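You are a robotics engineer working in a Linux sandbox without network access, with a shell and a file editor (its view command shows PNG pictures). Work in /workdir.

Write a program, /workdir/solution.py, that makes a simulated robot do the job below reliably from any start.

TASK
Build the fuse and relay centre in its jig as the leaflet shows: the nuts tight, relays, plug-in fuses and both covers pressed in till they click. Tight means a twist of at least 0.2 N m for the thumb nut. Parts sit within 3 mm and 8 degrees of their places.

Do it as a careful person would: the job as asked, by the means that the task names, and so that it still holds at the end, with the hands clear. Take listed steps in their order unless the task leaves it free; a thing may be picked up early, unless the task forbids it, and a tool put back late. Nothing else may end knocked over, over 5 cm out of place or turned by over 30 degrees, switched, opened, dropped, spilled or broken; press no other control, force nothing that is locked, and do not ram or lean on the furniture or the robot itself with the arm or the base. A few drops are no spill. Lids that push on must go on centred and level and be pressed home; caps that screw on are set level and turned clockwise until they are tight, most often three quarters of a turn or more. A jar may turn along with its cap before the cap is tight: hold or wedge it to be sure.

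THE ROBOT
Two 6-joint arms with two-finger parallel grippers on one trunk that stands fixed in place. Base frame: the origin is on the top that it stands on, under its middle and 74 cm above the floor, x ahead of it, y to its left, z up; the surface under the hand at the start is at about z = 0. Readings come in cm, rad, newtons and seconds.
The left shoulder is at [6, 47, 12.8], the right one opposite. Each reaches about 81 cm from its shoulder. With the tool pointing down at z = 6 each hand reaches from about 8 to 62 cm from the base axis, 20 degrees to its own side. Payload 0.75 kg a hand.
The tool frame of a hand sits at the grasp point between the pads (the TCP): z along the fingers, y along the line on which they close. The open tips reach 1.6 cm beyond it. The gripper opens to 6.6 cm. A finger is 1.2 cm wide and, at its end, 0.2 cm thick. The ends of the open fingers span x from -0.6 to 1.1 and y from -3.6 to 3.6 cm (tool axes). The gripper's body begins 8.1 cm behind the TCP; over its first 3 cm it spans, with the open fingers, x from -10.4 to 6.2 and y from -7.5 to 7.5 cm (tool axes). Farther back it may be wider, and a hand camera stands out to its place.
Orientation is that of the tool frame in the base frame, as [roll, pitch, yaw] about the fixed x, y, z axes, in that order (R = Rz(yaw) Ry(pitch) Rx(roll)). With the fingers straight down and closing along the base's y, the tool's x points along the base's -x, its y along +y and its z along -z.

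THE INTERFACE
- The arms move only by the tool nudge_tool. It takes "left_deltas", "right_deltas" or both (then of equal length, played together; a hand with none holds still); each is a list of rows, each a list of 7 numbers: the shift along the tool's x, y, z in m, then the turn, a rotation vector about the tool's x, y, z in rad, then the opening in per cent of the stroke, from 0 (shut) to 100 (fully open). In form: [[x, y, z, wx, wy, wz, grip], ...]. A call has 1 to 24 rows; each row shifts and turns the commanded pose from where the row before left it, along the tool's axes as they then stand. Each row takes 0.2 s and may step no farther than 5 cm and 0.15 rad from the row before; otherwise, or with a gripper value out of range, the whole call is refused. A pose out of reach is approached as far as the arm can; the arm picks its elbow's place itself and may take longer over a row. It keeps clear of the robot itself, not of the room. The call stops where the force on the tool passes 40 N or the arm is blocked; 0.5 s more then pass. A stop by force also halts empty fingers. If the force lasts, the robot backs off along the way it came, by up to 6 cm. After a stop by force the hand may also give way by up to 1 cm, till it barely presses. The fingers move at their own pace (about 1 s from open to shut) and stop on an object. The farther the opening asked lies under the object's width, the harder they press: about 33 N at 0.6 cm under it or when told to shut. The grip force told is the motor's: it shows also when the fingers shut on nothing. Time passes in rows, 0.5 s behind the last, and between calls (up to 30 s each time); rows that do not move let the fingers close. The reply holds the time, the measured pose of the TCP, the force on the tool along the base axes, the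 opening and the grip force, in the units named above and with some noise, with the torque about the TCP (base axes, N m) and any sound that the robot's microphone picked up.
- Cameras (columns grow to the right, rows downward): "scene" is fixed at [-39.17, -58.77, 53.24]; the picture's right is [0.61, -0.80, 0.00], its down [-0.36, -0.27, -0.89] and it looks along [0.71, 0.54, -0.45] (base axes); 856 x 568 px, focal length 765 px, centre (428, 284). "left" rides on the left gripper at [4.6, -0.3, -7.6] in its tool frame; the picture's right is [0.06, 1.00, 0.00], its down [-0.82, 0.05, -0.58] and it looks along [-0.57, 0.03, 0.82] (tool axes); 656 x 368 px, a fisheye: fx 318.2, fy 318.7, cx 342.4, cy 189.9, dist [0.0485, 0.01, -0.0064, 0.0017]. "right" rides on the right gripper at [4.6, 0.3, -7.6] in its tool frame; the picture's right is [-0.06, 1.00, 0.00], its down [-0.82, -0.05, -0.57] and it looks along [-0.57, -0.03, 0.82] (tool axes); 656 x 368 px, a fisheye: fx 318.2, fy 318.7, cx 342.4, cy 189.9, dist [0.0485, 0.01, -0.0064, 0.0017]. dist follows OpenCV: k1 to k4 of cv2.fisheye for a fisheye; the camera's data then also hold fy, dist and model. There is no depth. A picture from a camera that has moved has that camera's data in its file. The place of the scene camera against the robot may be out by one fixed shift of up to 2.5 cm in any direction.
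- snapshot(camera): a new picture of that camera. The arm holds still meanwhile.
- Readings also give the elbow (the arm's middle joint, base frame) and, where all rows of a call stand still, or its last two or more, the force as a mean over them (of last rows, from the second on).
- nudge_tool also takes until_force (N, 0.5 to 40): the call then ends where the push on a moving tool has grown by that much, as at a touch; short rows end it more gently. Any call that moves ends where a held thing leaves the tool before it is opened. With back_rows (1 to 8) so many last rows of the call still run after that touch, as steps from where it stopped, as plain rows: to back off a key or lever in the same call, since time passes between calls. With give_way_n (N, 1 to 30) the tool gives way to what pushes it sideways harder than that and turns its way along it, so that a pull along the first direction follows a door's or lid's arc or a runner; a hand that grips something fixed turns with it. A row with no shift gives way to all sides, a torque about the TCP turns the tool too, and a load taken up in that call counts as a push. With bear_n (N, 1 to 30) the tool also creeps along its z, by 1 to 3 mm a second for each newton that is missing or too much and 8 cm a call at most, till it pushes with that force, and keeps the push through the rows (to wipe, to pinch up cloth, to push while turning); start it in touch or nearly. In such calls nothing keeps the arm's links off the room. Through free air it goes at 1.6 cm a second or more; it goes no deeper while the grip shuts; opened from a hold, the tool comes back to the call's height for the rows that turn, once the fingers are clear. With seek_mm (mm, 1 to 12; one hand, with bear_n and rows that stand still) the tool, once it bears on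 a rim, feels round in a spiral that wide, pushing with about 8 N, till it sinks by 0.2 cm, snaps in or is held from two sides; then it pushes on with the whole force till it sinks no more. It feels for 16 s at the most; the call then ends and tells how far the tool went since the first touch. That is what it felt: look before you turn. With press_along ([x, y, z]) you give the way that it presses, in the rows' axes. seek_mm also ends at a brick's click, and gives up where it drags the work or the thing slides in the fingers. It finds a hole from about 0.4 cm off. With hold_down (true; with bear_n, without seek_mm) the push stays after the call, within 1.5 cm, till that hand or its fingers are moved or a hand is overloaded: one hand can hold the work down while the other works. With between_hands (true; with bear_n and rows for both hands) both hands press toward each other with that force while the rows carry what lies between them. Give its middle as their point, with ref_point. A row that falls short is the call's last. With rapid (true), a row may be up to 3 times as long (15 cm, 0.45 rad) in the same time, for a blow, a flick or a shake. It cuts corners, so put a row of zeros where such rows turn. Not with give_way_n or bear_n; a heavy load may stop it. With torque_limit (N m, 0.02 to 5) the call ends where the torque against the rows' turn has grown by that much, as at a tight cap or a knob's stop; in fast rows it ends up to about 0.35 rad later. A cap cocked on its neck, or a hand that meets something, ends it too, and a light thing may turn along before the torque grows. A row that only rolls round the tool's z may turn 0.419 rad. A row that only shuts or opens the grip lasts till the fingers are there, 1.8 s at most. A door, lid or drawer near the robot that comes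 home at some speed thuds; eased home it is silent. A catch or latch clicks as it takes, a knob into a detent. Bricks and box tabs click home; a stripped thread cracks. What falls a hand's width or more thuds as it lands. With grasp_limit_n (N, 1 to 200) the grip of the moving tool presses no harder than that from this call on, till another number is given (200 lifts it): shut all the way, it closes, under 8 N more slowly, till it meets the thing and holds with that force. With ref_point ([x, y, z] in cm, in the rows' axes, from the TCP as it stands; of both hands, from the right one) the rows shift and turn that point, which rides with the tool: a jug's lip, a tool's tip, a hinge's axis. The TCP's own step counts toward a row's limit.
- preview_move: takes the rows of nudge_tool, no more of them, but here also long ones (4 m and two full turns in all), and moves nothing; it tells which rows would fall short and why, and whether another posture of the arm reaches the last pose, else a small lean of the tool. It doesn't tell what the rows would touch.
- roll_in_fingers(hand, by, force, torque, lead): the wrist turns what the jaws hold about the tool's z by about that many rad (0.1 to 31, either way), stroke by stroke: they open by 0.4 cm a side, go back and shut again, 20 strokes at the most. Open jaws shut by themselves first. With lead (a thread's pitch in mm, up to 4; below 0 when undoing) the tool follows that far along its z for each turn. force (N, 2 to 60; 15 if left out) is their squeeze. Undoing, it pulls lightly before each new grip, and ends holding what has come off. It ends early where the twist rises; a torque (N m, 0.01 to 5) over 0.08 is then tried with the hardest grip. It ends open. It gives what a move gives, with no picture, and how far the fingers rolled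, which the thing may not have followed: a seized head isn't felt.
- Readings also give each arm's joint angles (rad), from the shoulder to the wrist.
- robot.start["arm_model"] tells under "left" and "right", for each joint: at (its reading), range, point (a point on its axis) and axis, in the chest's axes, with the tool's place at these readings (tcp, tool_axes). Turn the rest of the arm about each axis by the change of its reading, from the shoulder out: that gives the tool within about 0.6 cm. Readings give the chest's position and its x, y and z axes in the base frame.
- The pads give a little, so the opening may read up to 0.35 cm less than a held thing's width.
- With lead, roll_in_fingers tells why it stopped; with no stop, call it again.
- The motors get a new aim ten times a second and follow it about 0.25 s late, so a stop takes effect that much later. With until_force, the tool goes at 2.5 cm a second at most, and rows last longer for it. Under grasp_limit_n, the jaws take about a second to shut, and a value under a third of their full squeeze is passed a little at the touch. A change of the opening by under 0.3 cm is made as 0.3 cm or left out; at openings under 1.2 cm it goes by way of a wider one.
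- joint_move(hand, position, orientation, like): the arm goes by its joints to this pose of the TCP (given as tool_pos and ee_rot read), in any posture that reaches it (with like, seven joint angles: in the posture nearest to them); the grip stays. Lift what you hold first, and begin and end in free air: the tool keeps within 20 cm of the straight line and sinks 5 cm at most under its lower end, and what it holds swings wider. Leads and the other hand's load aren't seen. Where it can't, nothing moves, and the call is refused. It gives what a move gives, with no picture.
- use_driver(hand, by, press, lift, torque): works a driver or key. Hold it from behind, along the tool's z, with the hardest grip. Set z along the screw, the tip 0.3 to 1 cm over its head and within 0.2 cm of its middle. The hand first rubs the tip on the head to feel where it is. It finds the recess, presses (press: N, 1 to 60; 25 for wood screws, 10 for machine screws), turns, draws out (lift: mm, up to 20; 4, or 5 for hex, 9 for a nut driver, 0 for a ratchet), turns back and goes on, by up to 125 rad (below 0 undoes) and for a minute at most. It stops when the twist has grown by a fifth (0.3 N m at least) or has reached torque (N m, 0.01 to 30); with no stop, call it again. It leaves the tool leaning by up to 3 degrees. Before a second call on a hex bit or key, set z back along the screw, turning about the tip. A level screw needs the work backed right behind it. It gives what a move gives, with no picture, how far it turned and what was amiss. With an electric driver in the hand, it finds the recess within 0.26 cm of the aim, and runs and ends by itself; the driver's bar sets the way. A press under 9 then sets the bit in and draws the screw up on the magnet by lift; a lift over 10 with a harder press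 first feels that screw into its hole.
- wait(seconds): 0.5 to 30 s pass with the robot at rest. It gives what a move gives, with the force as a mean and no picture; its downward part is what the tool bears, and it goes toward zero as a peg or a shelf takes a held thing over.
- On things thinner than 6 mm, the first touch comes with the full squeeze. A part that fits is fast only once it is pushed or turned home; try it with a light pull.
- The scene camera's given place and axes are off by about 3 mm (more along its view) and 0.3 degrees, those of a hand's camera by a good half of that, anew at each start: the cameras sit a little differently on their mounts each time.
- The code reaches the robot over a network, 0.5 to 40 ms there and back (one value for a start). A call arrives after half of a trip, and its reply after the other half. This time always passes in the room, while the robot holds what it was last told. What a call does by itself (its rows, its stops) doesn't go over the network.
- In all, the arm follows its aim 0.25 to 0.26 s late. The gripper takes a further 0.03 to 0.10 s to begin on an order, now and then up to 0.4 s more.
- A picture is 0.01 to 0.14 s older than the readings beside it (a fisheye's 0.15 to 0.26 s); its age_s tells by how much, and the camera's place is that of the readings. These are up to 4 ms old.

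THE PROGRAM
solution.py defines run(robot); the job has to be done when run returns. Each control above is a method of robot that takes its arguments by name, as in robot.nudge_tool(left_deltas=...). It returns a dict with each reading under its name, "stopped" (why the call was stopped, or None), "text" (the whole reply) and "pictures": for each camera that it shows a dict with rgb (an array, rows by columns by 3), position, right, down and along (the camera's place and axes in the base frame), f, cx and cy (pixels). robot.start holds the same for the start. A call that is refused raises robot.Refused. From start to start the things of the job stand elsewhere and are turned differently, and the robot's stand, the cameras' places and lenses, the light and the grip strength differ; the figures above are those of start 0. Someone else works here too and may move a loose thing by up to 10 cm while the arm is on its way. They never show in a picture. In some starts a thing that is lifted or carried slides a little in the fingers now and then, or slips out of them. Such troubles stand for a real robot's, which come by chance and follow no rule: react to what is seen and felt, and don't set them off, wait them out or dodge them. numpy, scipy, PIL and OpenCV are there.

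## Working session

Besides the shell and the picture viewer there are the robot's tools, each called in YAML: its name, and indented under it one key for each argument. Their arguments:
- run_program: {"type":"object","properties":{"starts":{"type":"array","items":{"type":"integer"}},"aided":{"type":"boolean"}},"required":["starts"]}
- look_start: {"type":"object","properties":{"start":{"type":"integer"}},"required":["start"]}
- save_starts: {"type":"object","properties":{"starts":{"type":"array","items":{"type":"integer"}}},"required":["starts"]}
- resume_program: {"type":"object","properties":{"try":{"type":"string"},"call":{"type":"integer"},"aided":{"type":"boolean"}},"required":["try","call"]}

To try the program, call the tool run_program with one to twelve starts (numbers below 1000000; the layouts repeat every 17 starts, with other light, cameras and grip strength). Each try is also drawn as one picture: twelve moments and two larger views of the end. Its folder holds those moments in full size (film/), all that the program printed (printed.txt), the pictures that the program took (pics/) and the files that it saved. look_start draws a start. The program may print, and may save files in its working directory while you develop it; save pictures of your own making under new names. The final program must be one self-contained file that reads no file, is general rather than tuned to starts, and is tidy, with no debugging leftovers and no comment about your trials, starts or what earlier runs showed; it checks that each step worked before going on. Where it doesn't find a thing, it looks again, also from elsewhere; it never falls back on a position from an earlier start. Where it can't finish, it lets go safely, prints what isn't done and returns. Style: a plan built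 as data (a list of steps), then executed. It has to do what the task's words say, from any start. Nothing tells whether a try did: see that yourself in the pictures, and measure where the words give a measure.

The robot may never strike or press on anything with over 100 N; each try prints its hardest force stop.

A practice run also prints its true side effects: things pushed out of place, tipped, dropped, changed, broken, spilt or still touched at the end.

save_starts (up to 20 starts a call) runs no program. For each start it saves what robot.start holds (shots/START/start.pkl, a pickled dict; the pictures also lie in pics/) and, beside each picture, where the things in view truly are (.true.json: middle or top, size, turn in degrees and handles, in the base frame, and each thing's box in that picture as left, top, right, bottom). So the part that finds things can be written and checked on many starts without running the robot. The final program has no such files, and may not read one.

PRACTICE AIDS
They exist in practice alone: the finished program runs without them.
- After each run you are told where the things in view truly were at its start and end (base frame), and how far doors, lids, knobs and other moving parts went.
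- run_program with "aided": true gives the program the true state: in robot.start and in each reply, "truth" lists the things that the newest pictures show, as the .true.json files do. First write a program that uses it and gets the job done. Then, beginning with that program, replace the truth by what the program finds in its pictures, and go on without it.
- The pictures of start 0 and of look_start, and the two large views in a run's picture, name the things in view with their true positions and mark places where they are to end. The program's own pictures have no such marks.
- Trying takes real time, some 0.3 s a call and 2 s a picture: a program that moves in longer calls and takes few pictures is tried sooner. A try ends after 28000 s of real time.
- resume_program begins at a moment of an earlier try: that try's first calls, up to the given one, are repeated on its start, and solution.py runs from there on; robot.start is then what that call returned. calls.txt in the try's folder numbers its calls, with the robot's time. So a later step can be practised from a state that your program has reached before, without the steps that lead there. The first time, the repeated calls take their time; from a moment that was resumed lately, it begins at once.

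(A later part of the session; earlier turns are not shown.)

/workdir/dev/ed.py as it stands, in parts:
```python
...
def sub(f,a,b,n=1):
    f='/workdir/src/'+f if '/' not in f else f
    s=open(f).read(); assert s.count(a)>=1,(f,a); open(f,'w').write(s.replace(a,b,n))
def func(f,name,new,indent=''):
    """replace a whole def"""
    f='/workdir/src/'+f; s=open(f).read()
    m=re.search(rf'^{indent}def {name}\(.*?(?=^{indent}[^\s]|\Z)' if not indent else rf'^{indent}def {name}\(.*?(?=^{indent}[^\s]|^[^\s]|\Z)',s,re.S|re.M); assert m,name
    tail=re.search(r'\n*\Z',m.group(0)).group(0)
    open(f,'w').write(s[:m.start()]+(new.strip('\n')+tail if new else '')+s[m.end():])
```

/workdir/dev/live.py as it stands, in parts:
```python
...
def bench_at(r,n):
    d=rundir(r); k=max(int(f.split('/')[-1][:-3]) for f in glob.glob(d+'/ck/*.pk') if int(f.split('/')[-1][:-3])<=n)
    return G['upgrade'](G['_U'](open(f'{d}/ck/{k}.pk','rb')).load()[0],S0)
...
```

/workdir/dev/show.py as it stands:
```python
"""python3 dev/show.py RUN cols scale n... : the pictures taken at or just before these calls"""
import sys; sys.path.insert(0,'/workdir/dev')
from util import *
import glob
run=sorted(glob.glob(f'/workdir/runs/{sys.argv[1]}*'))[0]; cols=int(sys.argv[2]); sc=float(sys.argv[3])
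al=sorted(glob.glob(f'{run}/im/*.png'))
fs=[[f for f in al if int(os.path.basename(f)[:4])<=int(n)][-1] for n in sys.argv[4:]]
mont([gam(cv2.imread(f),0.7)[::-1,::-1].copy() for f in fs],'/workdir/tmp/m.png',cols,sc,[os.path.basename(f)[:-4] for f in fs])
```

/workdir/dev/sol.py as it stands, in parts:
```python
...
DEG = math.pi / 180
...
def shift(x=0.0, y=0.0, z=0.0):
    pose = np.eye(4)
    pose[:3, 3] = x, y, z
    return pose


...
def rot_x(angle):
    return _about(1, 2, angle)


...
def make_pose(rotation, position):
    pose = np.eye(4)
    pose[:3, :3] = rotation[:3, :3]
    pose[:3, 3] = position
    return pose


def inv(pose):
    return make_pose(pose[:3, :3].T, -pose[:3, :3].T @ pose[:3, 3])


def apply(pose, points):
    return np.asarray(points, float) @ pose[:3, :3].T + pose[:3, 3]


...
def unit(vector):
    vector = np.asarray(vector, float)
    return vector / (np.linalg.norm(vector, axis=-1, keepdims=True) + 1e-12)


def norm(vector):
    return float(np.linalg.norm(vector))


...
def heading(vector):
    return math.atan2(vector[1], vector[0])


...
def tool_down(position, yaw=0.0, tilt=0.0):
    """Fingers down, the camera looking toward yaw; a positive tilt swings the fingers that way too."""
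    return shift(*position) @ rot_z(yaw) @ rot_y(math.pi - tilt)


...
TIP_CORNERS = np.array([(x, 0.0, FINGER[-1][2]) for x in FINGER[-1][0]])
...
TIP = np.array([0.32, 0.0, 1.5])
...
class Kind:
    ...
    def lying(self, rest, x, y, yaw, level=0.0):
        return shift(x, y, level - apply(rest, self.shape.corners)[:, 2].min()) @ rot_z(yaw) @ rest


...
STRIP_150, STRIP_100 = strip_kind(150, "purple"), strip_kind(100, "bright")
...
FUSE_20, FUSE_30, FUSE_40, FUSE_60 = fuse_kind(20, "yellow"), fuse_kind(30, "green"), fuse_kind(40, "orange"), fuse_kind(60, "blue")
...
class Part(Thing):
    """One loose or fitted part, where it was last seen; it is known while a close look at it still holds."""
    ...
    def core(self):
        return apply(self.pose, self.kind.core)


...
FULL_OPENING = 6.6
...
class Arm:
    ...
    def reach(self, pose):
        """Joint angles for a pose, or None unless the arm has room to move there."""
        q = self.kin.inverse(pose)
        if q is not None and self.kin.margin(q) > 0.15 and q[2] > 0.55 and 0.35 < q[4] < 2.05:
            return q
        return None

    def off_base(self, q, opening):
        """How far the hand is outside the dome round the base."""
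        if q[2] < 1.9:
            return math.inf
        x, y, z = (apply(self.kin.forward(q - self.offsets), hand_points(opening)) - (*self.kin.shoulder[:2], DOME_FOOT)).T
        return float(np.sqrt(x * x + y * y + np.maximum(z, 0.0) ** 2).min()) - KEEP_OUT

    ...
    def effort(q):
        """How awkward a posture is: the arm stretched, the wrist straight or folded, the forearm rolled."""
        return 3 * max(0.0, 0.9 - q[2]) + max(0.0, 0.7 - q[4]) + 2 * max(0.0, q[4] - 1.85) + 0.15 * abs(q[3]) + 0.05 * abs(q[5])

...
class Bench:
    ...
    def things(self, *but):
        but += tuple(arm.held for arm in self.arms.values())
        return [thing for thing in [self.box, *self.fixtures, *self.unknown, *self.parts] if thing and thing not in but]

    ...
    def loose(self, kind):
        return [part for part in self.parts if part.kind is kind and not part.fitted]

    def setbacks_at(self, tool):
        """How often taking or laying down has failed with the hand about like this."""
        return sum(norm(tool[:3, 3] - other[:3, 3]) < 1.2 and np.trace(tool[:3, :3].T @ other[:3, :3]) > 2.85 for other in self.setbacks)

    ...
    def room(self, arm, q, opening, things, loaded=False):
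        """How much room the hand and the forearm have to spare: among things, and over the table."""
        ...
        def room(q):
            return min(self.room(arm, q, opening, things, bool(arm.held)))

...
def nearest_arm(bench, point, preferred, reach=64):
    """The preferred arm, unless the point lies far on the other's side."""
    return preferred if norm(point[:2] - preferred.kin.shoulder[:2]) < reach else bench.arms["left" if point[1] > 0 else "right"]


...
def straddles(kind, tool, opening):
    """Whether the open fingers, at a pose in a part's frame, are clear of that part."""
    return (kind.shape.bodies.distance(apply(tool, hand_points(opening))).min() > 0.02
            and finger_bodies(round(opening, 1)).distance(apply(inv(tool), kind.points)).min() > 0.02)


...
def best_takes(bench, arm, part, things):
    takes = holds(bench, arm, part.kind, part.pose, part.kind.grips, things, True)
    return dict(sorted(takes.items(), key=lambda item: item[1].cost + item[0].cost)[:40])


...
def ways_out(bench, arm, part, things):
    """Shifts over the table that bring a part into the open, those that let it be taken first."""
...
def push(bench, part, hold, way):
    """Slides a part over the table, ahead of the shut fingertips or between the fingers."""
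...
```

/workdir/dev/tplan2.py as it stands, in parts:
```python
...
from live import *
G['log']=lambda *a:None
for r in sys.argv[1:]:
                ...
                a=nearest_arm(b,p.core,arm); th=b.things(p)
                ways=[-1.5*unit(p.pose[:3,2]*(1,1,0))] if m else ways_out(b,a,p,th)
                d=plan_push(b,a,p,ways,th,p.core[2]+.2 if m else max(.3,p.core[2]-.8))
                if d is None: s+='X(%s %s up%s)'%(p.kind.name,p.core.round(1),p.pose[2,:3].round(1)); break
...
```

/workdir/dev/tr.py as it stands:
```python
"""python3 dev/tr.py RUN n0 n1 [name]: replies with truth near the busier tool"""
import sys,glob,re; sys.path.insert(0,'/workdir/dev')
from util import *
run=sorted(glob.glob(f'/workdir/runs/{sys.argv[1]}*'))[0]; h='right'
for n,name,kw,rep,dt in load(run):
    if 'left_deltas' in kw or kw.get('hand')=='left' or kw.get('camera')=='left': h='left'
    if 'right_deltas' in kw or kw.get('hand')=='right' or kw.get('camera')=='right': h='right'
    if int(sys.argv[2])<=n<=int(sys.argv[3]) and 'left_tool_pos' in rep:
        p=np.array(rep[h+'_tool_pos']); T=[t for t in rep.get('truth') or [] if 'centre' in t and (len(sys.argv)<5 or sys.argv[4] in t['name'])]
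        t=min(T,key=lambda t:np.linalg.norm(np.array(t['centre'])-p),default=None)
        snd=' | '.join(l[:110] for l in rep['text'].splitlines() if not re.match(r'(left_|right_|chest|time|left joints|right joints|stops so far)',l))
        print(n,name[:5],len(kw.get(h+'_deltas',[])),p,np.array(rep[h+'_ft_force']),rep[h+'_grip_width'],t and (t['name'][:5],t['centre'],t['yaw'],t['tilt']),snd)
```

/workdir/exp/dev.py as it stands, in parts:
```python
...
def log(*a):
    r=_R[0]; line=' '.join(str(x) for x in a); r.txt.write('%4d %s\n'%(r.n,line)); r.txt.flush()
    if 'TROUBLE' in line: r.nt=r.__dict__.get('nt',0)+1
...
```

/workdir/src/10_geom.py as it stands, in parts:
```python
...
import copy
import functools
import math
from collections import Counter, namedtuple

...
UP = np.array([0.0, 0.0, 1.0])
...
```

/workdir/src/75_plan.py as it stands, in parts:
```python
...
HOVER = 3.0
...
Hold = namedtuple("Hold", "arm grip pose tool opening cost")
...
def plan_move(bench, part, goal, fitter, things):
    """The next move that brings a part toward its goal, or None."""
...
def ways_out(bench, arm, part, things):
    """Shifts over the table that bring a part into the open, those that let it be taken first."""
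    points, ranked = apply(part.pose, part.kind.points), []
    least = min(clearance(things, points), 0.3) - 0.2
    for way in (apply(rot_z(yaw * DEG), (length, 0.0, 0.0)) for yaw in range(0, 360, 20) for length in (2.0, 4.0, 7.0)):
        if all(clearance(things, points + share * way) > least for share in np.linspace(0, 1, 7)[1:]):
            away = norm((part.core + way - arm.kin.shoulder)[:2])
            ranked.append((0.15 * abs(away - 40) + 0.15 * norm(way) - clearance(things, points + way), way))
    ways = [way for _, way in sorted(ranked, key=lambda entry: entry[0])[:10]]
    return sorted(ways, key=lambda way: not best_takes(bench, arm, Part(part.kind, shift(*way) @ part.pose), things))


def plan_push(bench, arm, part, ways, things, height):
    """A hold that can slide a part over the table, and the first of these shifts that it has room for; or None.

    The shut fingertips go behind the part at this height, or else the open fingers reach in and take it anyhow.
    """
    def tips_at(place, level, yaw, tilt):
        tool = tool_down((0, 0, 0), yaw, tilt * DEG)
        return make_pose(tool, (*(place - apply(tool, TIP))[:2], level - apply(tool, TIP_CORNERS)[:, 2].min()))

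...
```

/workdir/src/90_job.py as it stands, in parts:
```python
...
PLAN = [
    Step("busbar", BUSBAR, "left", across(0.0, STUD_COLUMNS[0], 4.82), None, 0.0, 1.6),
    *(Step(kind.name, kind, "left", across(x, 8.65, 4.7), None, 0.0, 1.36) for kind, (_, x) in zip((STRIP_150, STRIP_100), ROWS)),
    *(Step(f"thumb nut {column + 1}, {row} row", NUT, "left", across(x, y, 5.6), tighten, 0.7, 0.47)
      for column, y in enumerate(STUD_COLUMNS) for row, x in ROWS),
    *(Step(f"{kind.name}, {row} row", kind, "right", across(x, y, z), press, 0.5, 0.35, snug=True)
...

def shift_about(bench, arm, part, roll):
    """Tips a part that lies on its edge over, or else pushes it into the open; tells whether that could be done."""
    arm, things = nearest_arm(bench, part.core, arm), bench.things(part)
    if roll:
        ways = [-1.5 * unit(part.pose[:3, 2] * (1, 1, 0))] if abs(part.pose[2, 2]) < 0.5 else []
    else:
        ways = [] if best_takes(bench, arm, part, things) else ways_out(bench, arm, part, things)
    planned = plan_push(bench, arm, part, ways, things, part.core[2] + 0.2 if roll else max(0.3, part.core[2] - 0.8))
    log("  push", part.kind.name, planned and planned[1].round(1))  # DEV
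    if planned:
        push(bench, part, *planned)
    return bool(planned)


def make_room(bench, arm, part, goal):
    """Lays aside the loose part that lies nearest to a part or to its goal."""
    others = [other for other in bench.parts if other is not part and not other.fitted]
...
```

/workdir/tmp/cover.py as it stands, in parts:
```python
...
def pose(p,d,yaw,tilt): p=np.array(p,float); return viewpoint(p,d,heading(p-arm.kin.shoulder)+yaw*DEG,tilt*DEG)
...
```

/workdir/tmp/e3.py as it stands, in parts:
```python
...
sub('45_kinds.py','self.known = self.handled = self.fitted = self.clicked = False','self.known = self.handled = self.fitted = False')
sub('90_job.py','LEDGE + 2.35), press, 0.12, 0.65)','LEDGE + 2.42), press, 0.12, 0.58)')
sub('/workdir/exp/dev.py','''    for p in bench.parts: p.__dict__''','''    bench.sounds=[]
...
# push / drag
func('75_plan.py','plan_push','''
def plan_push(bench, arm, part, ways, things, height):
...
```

```bash
cd /workdir; export OMP_NUM_THREADS=1 OPENBLAS_NUM_THREADS=1; cat > tmp/w3.py <<'E'
import sys; sys.path.insert(0,'dev')
from live import *
b=bench_at('036_start24',1090); a=b.arms['right']; p=min(b.loose(FUSE_30),key=lambda p:norm(p.core-a.kin.shoulder)); th=b.things(p)
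print(p.pose,p.core,[(t.pose[:2,3].round(1),round(heading(t.pose[:,0])/DEG)) for t in b.fixtures])
for w in ways_out(b,a,p,th): print(w.round(1),bool(best_takes(b,a,Part(p.kind,shift(*w)@p.pose),th)))
outward=unit((p.core-a.kin.shoulder)*(1,1,0))
for tilt in (-15,-30,-45):
  for out in (0,.8):
    s=''
    for yaw in range(-45,46,15):
        t=tool_down((0,0,0),heading(outward)+yaw*DEG,tilt*DEG); t=make_pose(t,(*(p.core+out*outward-apply(t,TIP))[:2],.2-apply(t,TIP_CORNERS)[:,2].min())); q=a.reach(t)
        s+=' [%4.1f %4.1f %d]'%(a.off_base(q,5.5),b.room(a,q,5.5,th)[0],straddles(p.kind,inv(p.pose)@t,4.7)) if q is not None else ' [    -      ]'
    print(tilt,out,s)
E
python3 tmp/w3.py; python3 dev/show.py 036_start24 2 0.8 1091 1094
```

```text
[[ -0.003  -1.      0.006  17.58 ]
 [  0.004   0.006   1.    -39.793]
 [ -1.      0.003   0.004   0.921]
 [  0.      0.      0.      1.   ]] [ 17.583 -39.178   0.923] [(array([0., 0.]), 0), (array([ 6., 47.]), 0), (array([  6., -47.]), 0), (array([ 31.5, -38. ]), 1), (array([35.5, 26.6]), 6), (array([61. , -4.7]), -2)]
[-1.2  6.9  0. ] True
[-0.7  3.9  0. ] True
[-3.5  6.1  0. ] True
[-2.   3.5  0. ] True
[0.3 2.  0. ] False
[0.7 3.9 0. ] False
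[-0.3  2.   0. ] False
[1.  1.7 0. ] False
[1.5 1.3 0. ] False
[1.2 6.9 0. ] False
-15 0  [-2.7 -2.7 1] [-1.6 -1.6 1] [-0.7 -0.7 0] [-0.7 -0.7 0] [-0.8 -0.8 1] [-1.0 -1.0 1] [-2.2 -2.2 1]
-15 0.8  [-1.9 -1.9 0] [-0.9 -0.9 0] [ 0.0 -0.3 0] [-0.0 -0.7 1] [-0.2 -1.1 1] [-0.4 -1.1 1] [-1.5 -1.5 1]
-30 0  [-1.0 -1.0 0] [-0.5 -0.5 1] [-0.1 -0.6 0] [ 0.4 -0.7 0] [ 0.3 -1.1 1] [-0.7 -1.1 1] [-1.6 -1.6 1]
-30 0.8  [-0.2 -0.8 0] [ 0.3 -0.4 0] [ 0.7 -0.7 0] [ 1.2 -1.1 1] [ 1.1 -1.3 1] [ 0.1 -1.3 1] [-0.9 -1.3 1]
-45 0  [-0.5 -1.9 0] [-0.3 -1.9 1] [ 0.1 -1.9 0] [ 0.5 -1.9 0] [ 0.4 -1.4 1] [-0.6 -1.4 1] [-1.7 -1.7 1]
-45 0.8  [ 0.3 -1.9 0] [ 0.5 -1.9 0] [ 0.9 -1.9 0] [ 1.3 -1.9 1] [ 1.2 -1.4 1] [ 0.1 -1.4 1] [-0.9 -1.4 1]
```

View /workdir/tmp/m.png

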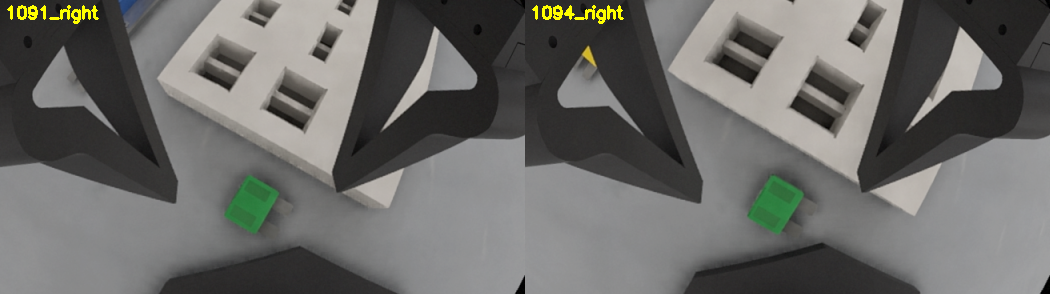

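```bash
cd /workdir; export OMP_NUM_THREADS=1 OPENBLAS_NUM_THREADS=1; cat > tmp/e4.py <<'E'
import sys; sys.path.insert(0,'dev')
from ed import *
func('75_plan.py','plan_push','''
def tips_at(place, height, yaw, tilt):
    tool = tool_down((0, 0, 0), yaw, tilt * DEG)
    return make_pose(tool, (*(place - apply(tool, TIP))[:2], height - apply(tool, TIP_CORNERS)[:, 2].min()))


def behind(part, way, height):
    """Ways to set the shut fingertips behind a part, so high: (tool, opening, cost)."""
    ahead, local = unit(way), inv(part.pose)
    for off in (0.0, 0.7, -0.7):
        place = part.core + off * np.cross(UP, ahead)
        for yaw, tilt in itertools.product(range(0, 360, 30), (0, -15, 15, -25, 25, -35, 35)):
            tool = tips_at(place, height, heading(way) + yaw * DEG, tilt)
            while not straddles(part.kind, local @ tool, 0.0):
                tool = shift(*-0.25 * ahead) @ tool
            yield shift(*-0.15 * ahead) @ tool, 0.0, abs(off) + 2 - 2 * abs(tool[:3, 1] @ ahead)


def astride(part, arm):
    """Ways to reach in toward the arm's base and set the open fingers on both sides of a part, however it is turned."""
    outward = unit((part.core - arm.kin.shoulder) * (1, 1, 0))
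    for off, yaw, tilt in itertools.product((0.0, 0.4, 0.8), range(-45, 46, 15), (-15, -22, -30, -45)):
        tool = tips_at(part.core + off * outward, 0.2, heading(outward) + yaw * DEG, tilt)
        wide_enough = [opening for opening in (4.2, 5.0, 5.8, FULL_OPENING) if straddles(part.kind, inv(part.pose) @ tool, opening - 0.6)]
        if wide_enough:
            yield tool, wide_enough[0], 1 + off


def plan_push(bench, arm, part, ways, things, height):
    """A hold that can slide a part over the table, and the shift; the first with room to spare, else the least cramped."""
    def judged(tool, opening, cost, steps):
        postures = [arm.reach(shift(*step) @ tool) for step in steps]
        if any(q is None for q in postures) or bench.setbacks_at(tool) > 1:
            return math.inf, -math.inf
        room = min(bench.room(arm, q, opening, things)[0] for q in postures)
        cost += arm.effort(postures[0]) + 1 + tool[2, 2] + bench.setbacks_at(tool)
        return cost + max(0.0, 1 - room) + 8 * max(0.0, 0.2 - room), room

    cramped, grabs = [], list(astride(part, arm))
    for way in ways:
        tools = sorted([*behind(part, way, height), *grabs], key=lambda entry: judged(*entry, [0 * UP]))[:40]
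        (cost, room), tool, opening = min(((judged(*entry, [0 * UP, HOVER * UP, way / 2, way, way + HOVER * UP]), *entry[:2])
                                           for entry in tools), key=lambda entry: entry[0])
        log("   way", way.round(1), "cost %.1f room %.2f" % (cost, room), opening)  # DEV
        planned = Hold(arm, None, part.pose, tool, opening, cost), way
        if room > 0:
            return planned
        cramped += [planned] * (room > -0.7)
    return min(cramped, key=lambda planned: planned[0].cost, default=None)
''')
sub('10_geom.py','import functools\n','import functools\nimport itertools\n')
E
python3 tmp/e4.py; python3 dev/build.py exp/rec.py exp/dev.py; sed -i "s/^G\['log'\]=lambda \*a:None/G['log']=lambda *a:print(*a) if 'way' in a[0] else None/" dev/tplan2.py; (python3 dev/tplan2.py 036_start24 036_start19 036_start13 036_start15 > tmp/p0.txt 2>&1 & python3 dev/tplan2.py 036_start25 036_start21 034_start7 > tmp/p1.txt 2>&1; wait); cat tmp/p0.txt tmp/p1.txt
```

```text
2397 lines
   way [-1.2  6.9  0. ] cost 5.4 room -0.30 0.0
   way [-0.7  3.9  0. ] cost 5.4 room -0.30 0.0
   way [-3.5  6.1  0. ] cost 6.5 room -0.31 0.0
   way [-2.   3.5  0. ] cost 6.5 room -0.31 0.0
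   way [0.3 2.  0. ] cost 7.8 room -0.42 5.8
   way [0.7 3.9 0. ] cost 8.2 room -0.60 0.0
   way [-0.3  2.   0. ] cost 5.4 room -0.30 0.0
   way [1.  1.7 0. ] cost 9.2 room -0.56 5.8
   way [1.2 6.9 0. ] cost 9.1 room -0.70 0.0
   way [1.5 1.3 0. ] cost 10.8 room -0.78 5.8
   way [-1.2  6.9  0. ] cost 3.0 room -0.04 0.0
   way [-0.7  3.9  0. ] cost 3.0 room -0.04 0.0
   way [-3.5  6.1  0. ] cost 3.5 room 0.03 5.8
   way [-1.9 -0.7  0. ] cost 1.2 room 1.05 0.0
036_start24 F F F lF F F F F F rF F rF pdrF rF rF rF prF F F 16s
   way [ 1.5 -0.   0. ] cost 0.9 room 0.49 0.0
036_start19 F F F lF F lF F rF rF rF F rF F F p rF rF F F 10s
   way [0.2 1.5 0. ] cost 0.1 room 1.25 0.0
   way [2.  3.5 0. ] cost 2.9 room 0.18 5.0
036_start13 F p F F F F F F rF F rF drF rF rF F rF rF F F 8s
   way [1.  1.7 0. ] cost 2.5 room 0.34 5.0
   way [-0.9  1.2  0. ] cost 0.0 room 1.11 0.0
036_start15 F F F F F lF F rF rF dp F rF F F rF rF rF F F 12s
   way [-0.7 -3.9  0. ] cost 2.0 room 0.44 4.2
   way [3.5 6.1 0. ] cost 2.5 room 0.40 4.2
036_start25 F F F dlF F F lF rF F drF F F rF rF rF rF rF F F 10s
   way [ 3.8 -1.4  0. ] cost 1.1 room 1.22 4.2
   way [-4.  0.  0.] cost 4.9 room -0.11 0.0
   way [-3.8  1.4  0. ] cost 5.4 room -0.19 0.0
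   way [-3.8 -1.4  0. ] cost 1.8 room 0.18 0.0
036_start21 dF F ? F F lF F rF rF rF lF rF rF F F prF rF F F 11s
   way [-1.2  6.9  0. ] cost 6.2 room -0.39 0.0
   way [-0.7  3.9  0. ] cost 6.2 room -0.39 0.0
   way [-3.5  6.1  0. ] cost 6.1 room -0.34 0.0
   way [0.3 2.  0. ] cost 7.2 room -0.39 5.8
   way [0.7 3.9 0. ] cost 8.7 room -0.47 6.6
   way [1.  1.7 0. ] cost 8.9 room -0.54 5.8
   way [-0.3  2.   0. ] cost 6.2 room -0.39 0.0
   way [1.2 6.9 0. ] cost 8.9 room -0.54 5.8
   way [1.5 1.3 0. ] cost 10.4 room -0.74 5.8
   way [ 1.5 -1.3  0. ] cost 1.2 room 0.20 0.0
   way [-1.2  6.9  0. ] cost 6.8 room -0.35 0.0
   way [-3.5  6.1  0. ] cost 10.3 room -0.74 5.8
   way [-0.7  3.9  0. ] cost 6.8 room -0.35 0.0
   way [-0.3  2.   0. ] cost 6.8 room -0.35 0.0
   way [-1.   1.7  0. ] cost 8.8 room -0.58 5.8
   way [-2.   3.5  0. ] cost 10.3 room -0.74 5.8
   way [0.3 2.  0. ] cost 6.9 room -0.47 0.0
   way [-1.5  1.3  0. ] cost 10.3 room -0.74 5.8
   way [ 0.3 -2.   0. ] cost 4.4 room -0.19 0.0
   way [-0.3 -2.   0. ] cost 6.5 room -0.34 0.0
   way [-1.2  6.9  0. ] cost 7.6 room -0.47 0.0
   way [-0.7  3.9  0. ] cost 7.6 room -0.47 0.0
   way [-0.3  2.   0. ] cost 7.6 room -0.47 0.0
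   way [-1.   1.7  0. ] cost 9.9 room -0.69 5.8
   way [-0.3 -2.   0. ] cost 7.7 room -0.56 0.0
   way [-2.   3.5  0. ] cost 10.6 room -0.76 5.8
   way [-3.5  6.1  0. ] cost 10.4 room -0.74 5.8
   way [-2.   3.5  0. ] cost 3.7 room 0.04 5.8
   way [-1.9 -0.7  0. ] cost 1.2 room 1.24 0.0
034_start7 F F F lF F F F F F rF rF rF pppdr rF rF rF prF F F 23s
```

```bash
cd /workdir; export OMP_NUM_THREADS=1 OPENBLAS_NUM_THREADS=1; cat > tmp/e5.py <<'E'
import sys; sys.path.insert(0,'dev')
from ed import *
sub('75_plan.py','''"""Shifts over the table that bring a part into the open, those that let it be taken first."""''','''"""Shifts over the table that bring a part into the open: those that let it be taken, and the others."""''')
sub('75_plan.py','''    return sorted(ways, key=lambda way: not best_takes(bench, arm, Part(part.kind, shift(*way) @ part.pose), things))
''','''    frees = [bool(best_takes(bench, arm, Part(part.kind, shift(*way) @ part.pose), things)) for way in ways]
    return [[way for way, free in zip(ways, frees) if free == wanted] for wanted in (True, False)]
''')
func('90_job.py','shift_about','''
def shift_about(bench, arm, part, roll):
    """Tips a part that lies on its edge over, or else slides it into the open; tells whether that could be done."""
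    arm, things = nearest_arm(bench, part.core, arm), bench.things(part)
    if roll:
        choices = [[-1.5 * unit(part.pose[:3, 2] * (1, 1, 0))]] if abs(part.pose[2, 2]) < 0.5 else []
    else:
        choices = [] if best_takes(bench, arm, part, things) else ways_out(bench, arm, part, things)
    for ways in choices:
        planned = plan_push(bench, arm, part, ways, things, part.core[2] + 0.2 if roll else max(0.3, part.core[2] - 0.8))
        if planned:
            log("  push", part.kind.name, planned[1].round(1))  # DEV
            push(bench, part, *planned)
            return True
    return False
''')
sub('/workdir/dev/tplan2.py','''ways=[-1.5*unit(p.pose[:3,2]*(1,1,0))] if m else ways_out(b,a,p,th)
                d=plan_push(b,a,p,ways,th,p.core[2]+.2 if m else max(.3,p.core[2]-.8))''','''W=[[-1.5*unit(p.pose[:3,2]*(1,1,0))]] if m else ways_out(b,a,p,th)
                d=next(filter(None,(plan_push(b,a,p,ways,th,p.core[2]+.2 if m else max(.3,p.core[2]-.8)) for ways in W)),None)''')
E
python3 tmp/e5.py; python3 dev/build.py exp/rec.py exp/dev.py
cat > tmp/w4.py <<'E'
import sys; sys.path.insert(0,'dev')
from live import *
b=bench_at('036_start13',200); a=b.arms['left']; p=b.loose(STRIP_150)[0]; th=b.things(p); goal=b.box.pose@PLAN[1].place; k=p.kind
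for yaw in (172,90,40):
  for t in (-8,-5,0,5,8):
    p.pose=k.lying(rot_x((90+t)*DEG),13.5,13.5,yaw*DEG); T=best_takes(b,a,p,th); m=plan_move(b,p,goal,a,th)
    print(yaw,t,p.pose[2,:3].round(2),len(T),sorted({(g.width,round(math.atan2(g.pose[2,0],-g.pose[2,2])/DEG)) for g in T}),m and round(m.cost,1))
E
python3 tmp/w4.py; python3 dev/tr.py 036_start13 190 300 strip | awk '{print $1, $(NF-5),$(NF-4),$(NF-3),$(NF-2),$(NF-1),$NF}' | awk '{k=$2$3$4$5$6$7; if(k!=l)print; l=k}' | head -40
```

```text
2400 lines
172 -8 [0.   0.99 0.14] 10 [(2.62, -60), (2.62, 30), (2.62, 60)] 1.5
172 -5 [0.   1.   0.09] 12 [(2.62, -60), (2.62, -45), (2.62, 45), (2.62, 60)] 1.5
172 0 [0. 1. 0.] 3 [(2.62, 45)] 22.0
172 5 [ 0.    1.   -0.09] 2 [(2.62, 45)] 22.0
172 8 [ 0.    0.99 -0.14] 2 [(2.62, 45)] 22.0
90 -8 [0.   0.99 0.14] 11 [(2.62, -60), (2.62, -45), (2.62, 30), (2.62, 45), (2.62, 60)] 1.6
90 -5 [0.   1.   0.09] 9 [(2.62, -60), (2.62, -45), (2.62, 45), (2.62, 60)] 1.6
90 0 [0. 1. 0.] 6 [(2.62, -60), (2.62, 45), (2.62, 60)] 21.8
90 5 [ 0.    1.   -0.09] 4 [(2.62, -60), (2.62, 60)] 21.8
90 8 [ 0.    0.99 -0.14] 3 [(2.62, -60), (2.62, 60)] 21.9
40 -8 [0.   0.99 0.14] 13 [(2.62, -60), (2.62, 30), (2.62, 45), (2.62, 60)] 1.2
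40 -5 [0.   1.   0.09] 13 [(2.62, -60), (2.62, 30), (2.62, 45), (2.62, 60)] 1.3
40 0 [0. 1. 0.] 7 [(2.62, -60), (2.62, 45), (2.62, 60)] 21.5
40 5 [ 0.    1.   -0.09] 5 [(2.62, 45), (2.62, 60)] 21.5
40 8 [ 0.    0.99 -0.14] 5 [(2.62, 45), (2.62, 60)] 21.5
190 ('strip', [13.4, 13.6, 0.9], 179.0, 93)
192 ('strip', [13.5, 14.6, 1.1], -172.0, 52)
193 ('strip', [13.6, 14.3, 1.0], -172.0, 71)
194 ('strip', [13.6, 13.9, 0.9], -172.0, 93)
213 ('strip', [13.6, 14.8, 1.1], -165.0, 51)
214 ('strip', [13.6, 14.5, 1.0], -165.0, 70)
215 ('strip', [13.7, 14.1, 0.9], -165.0, 93)
235 ('strip', [13.5, 15.0, 1.1], -165.0, 64)
236 ('strip', [13.5, 14.8, 1.0], -165.0, 78)
237 ('strip', [13.6, 14.5, 0.9], -165.0, 93)
256 ('strip', [13.4, 15.1, 1.1], -165.0, 63)
257 ('strip', [13.5, 14.8, 0.9], -165.0, 82)
258 ('strip', [13.6, 14.6, 0.9], -165.0, 93)
274 ('strip', [13.4, 15.1, 1.1], -165.0, 61)
275 ('strip', [13.5, 14.9, 1.0], -165.0, 75)
276 ('strip', [13.6, 14.6, 0.9], -165.0, 93)
292 ('strip', [13.6, 14.6, 0.9], -165.0, 92)
293 ('strip', [13.5, 14.7, 0.9], -165.0, 88)
295 ('strip', [13.6, 14.4, 4.0], -165.0, 88)
296 ('strip', [13.6, 14.3, 4.1], -165.0, 88)
298 ('strip', [45.4, 46.0, 3.4], 179.0, 1)
299 ('strip', [45.3, 46.0, 3.1], 179.0, 1)
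```

```bash
cd /workdir; ls; wc -l src/*.py; ls runs | tail -30
```

```text
data
dev
exp
old
pics
runs
shots
solution.py
src
start0
tmp
   166 src/10_geom.py
    99 src/20_view.py
   301 src/30_shapes.py
   103 src/40_things.py
   113 src/45_kinds.py
   223 src/50_arm.py
    93 src/60_calib.py
    54 src/62_find.py
    80 src/63_spot.py
    86 src/65_recognise.py
   110 src/70_bench.py
    50 src/72_startup.py
   152 src/74_stock.py
   212 src/75_plan.py
   268 src/80_skills.py
   177 src/90_job.py
  2287 total
029_start0
030_start0
031_start0
032_start0
033_start0
034_start1
034_start10
034_start11
034_start12
034_start2
034_start3
034_start4
034_start5
034_start6
034_start7
034_start8
034_start9
035_start0
036_start13
036_start14
036_start15
036_start16
036_start17
036_start19
036_start20
036_start21
036_start24
036_start25
036_start28
036_start29
```

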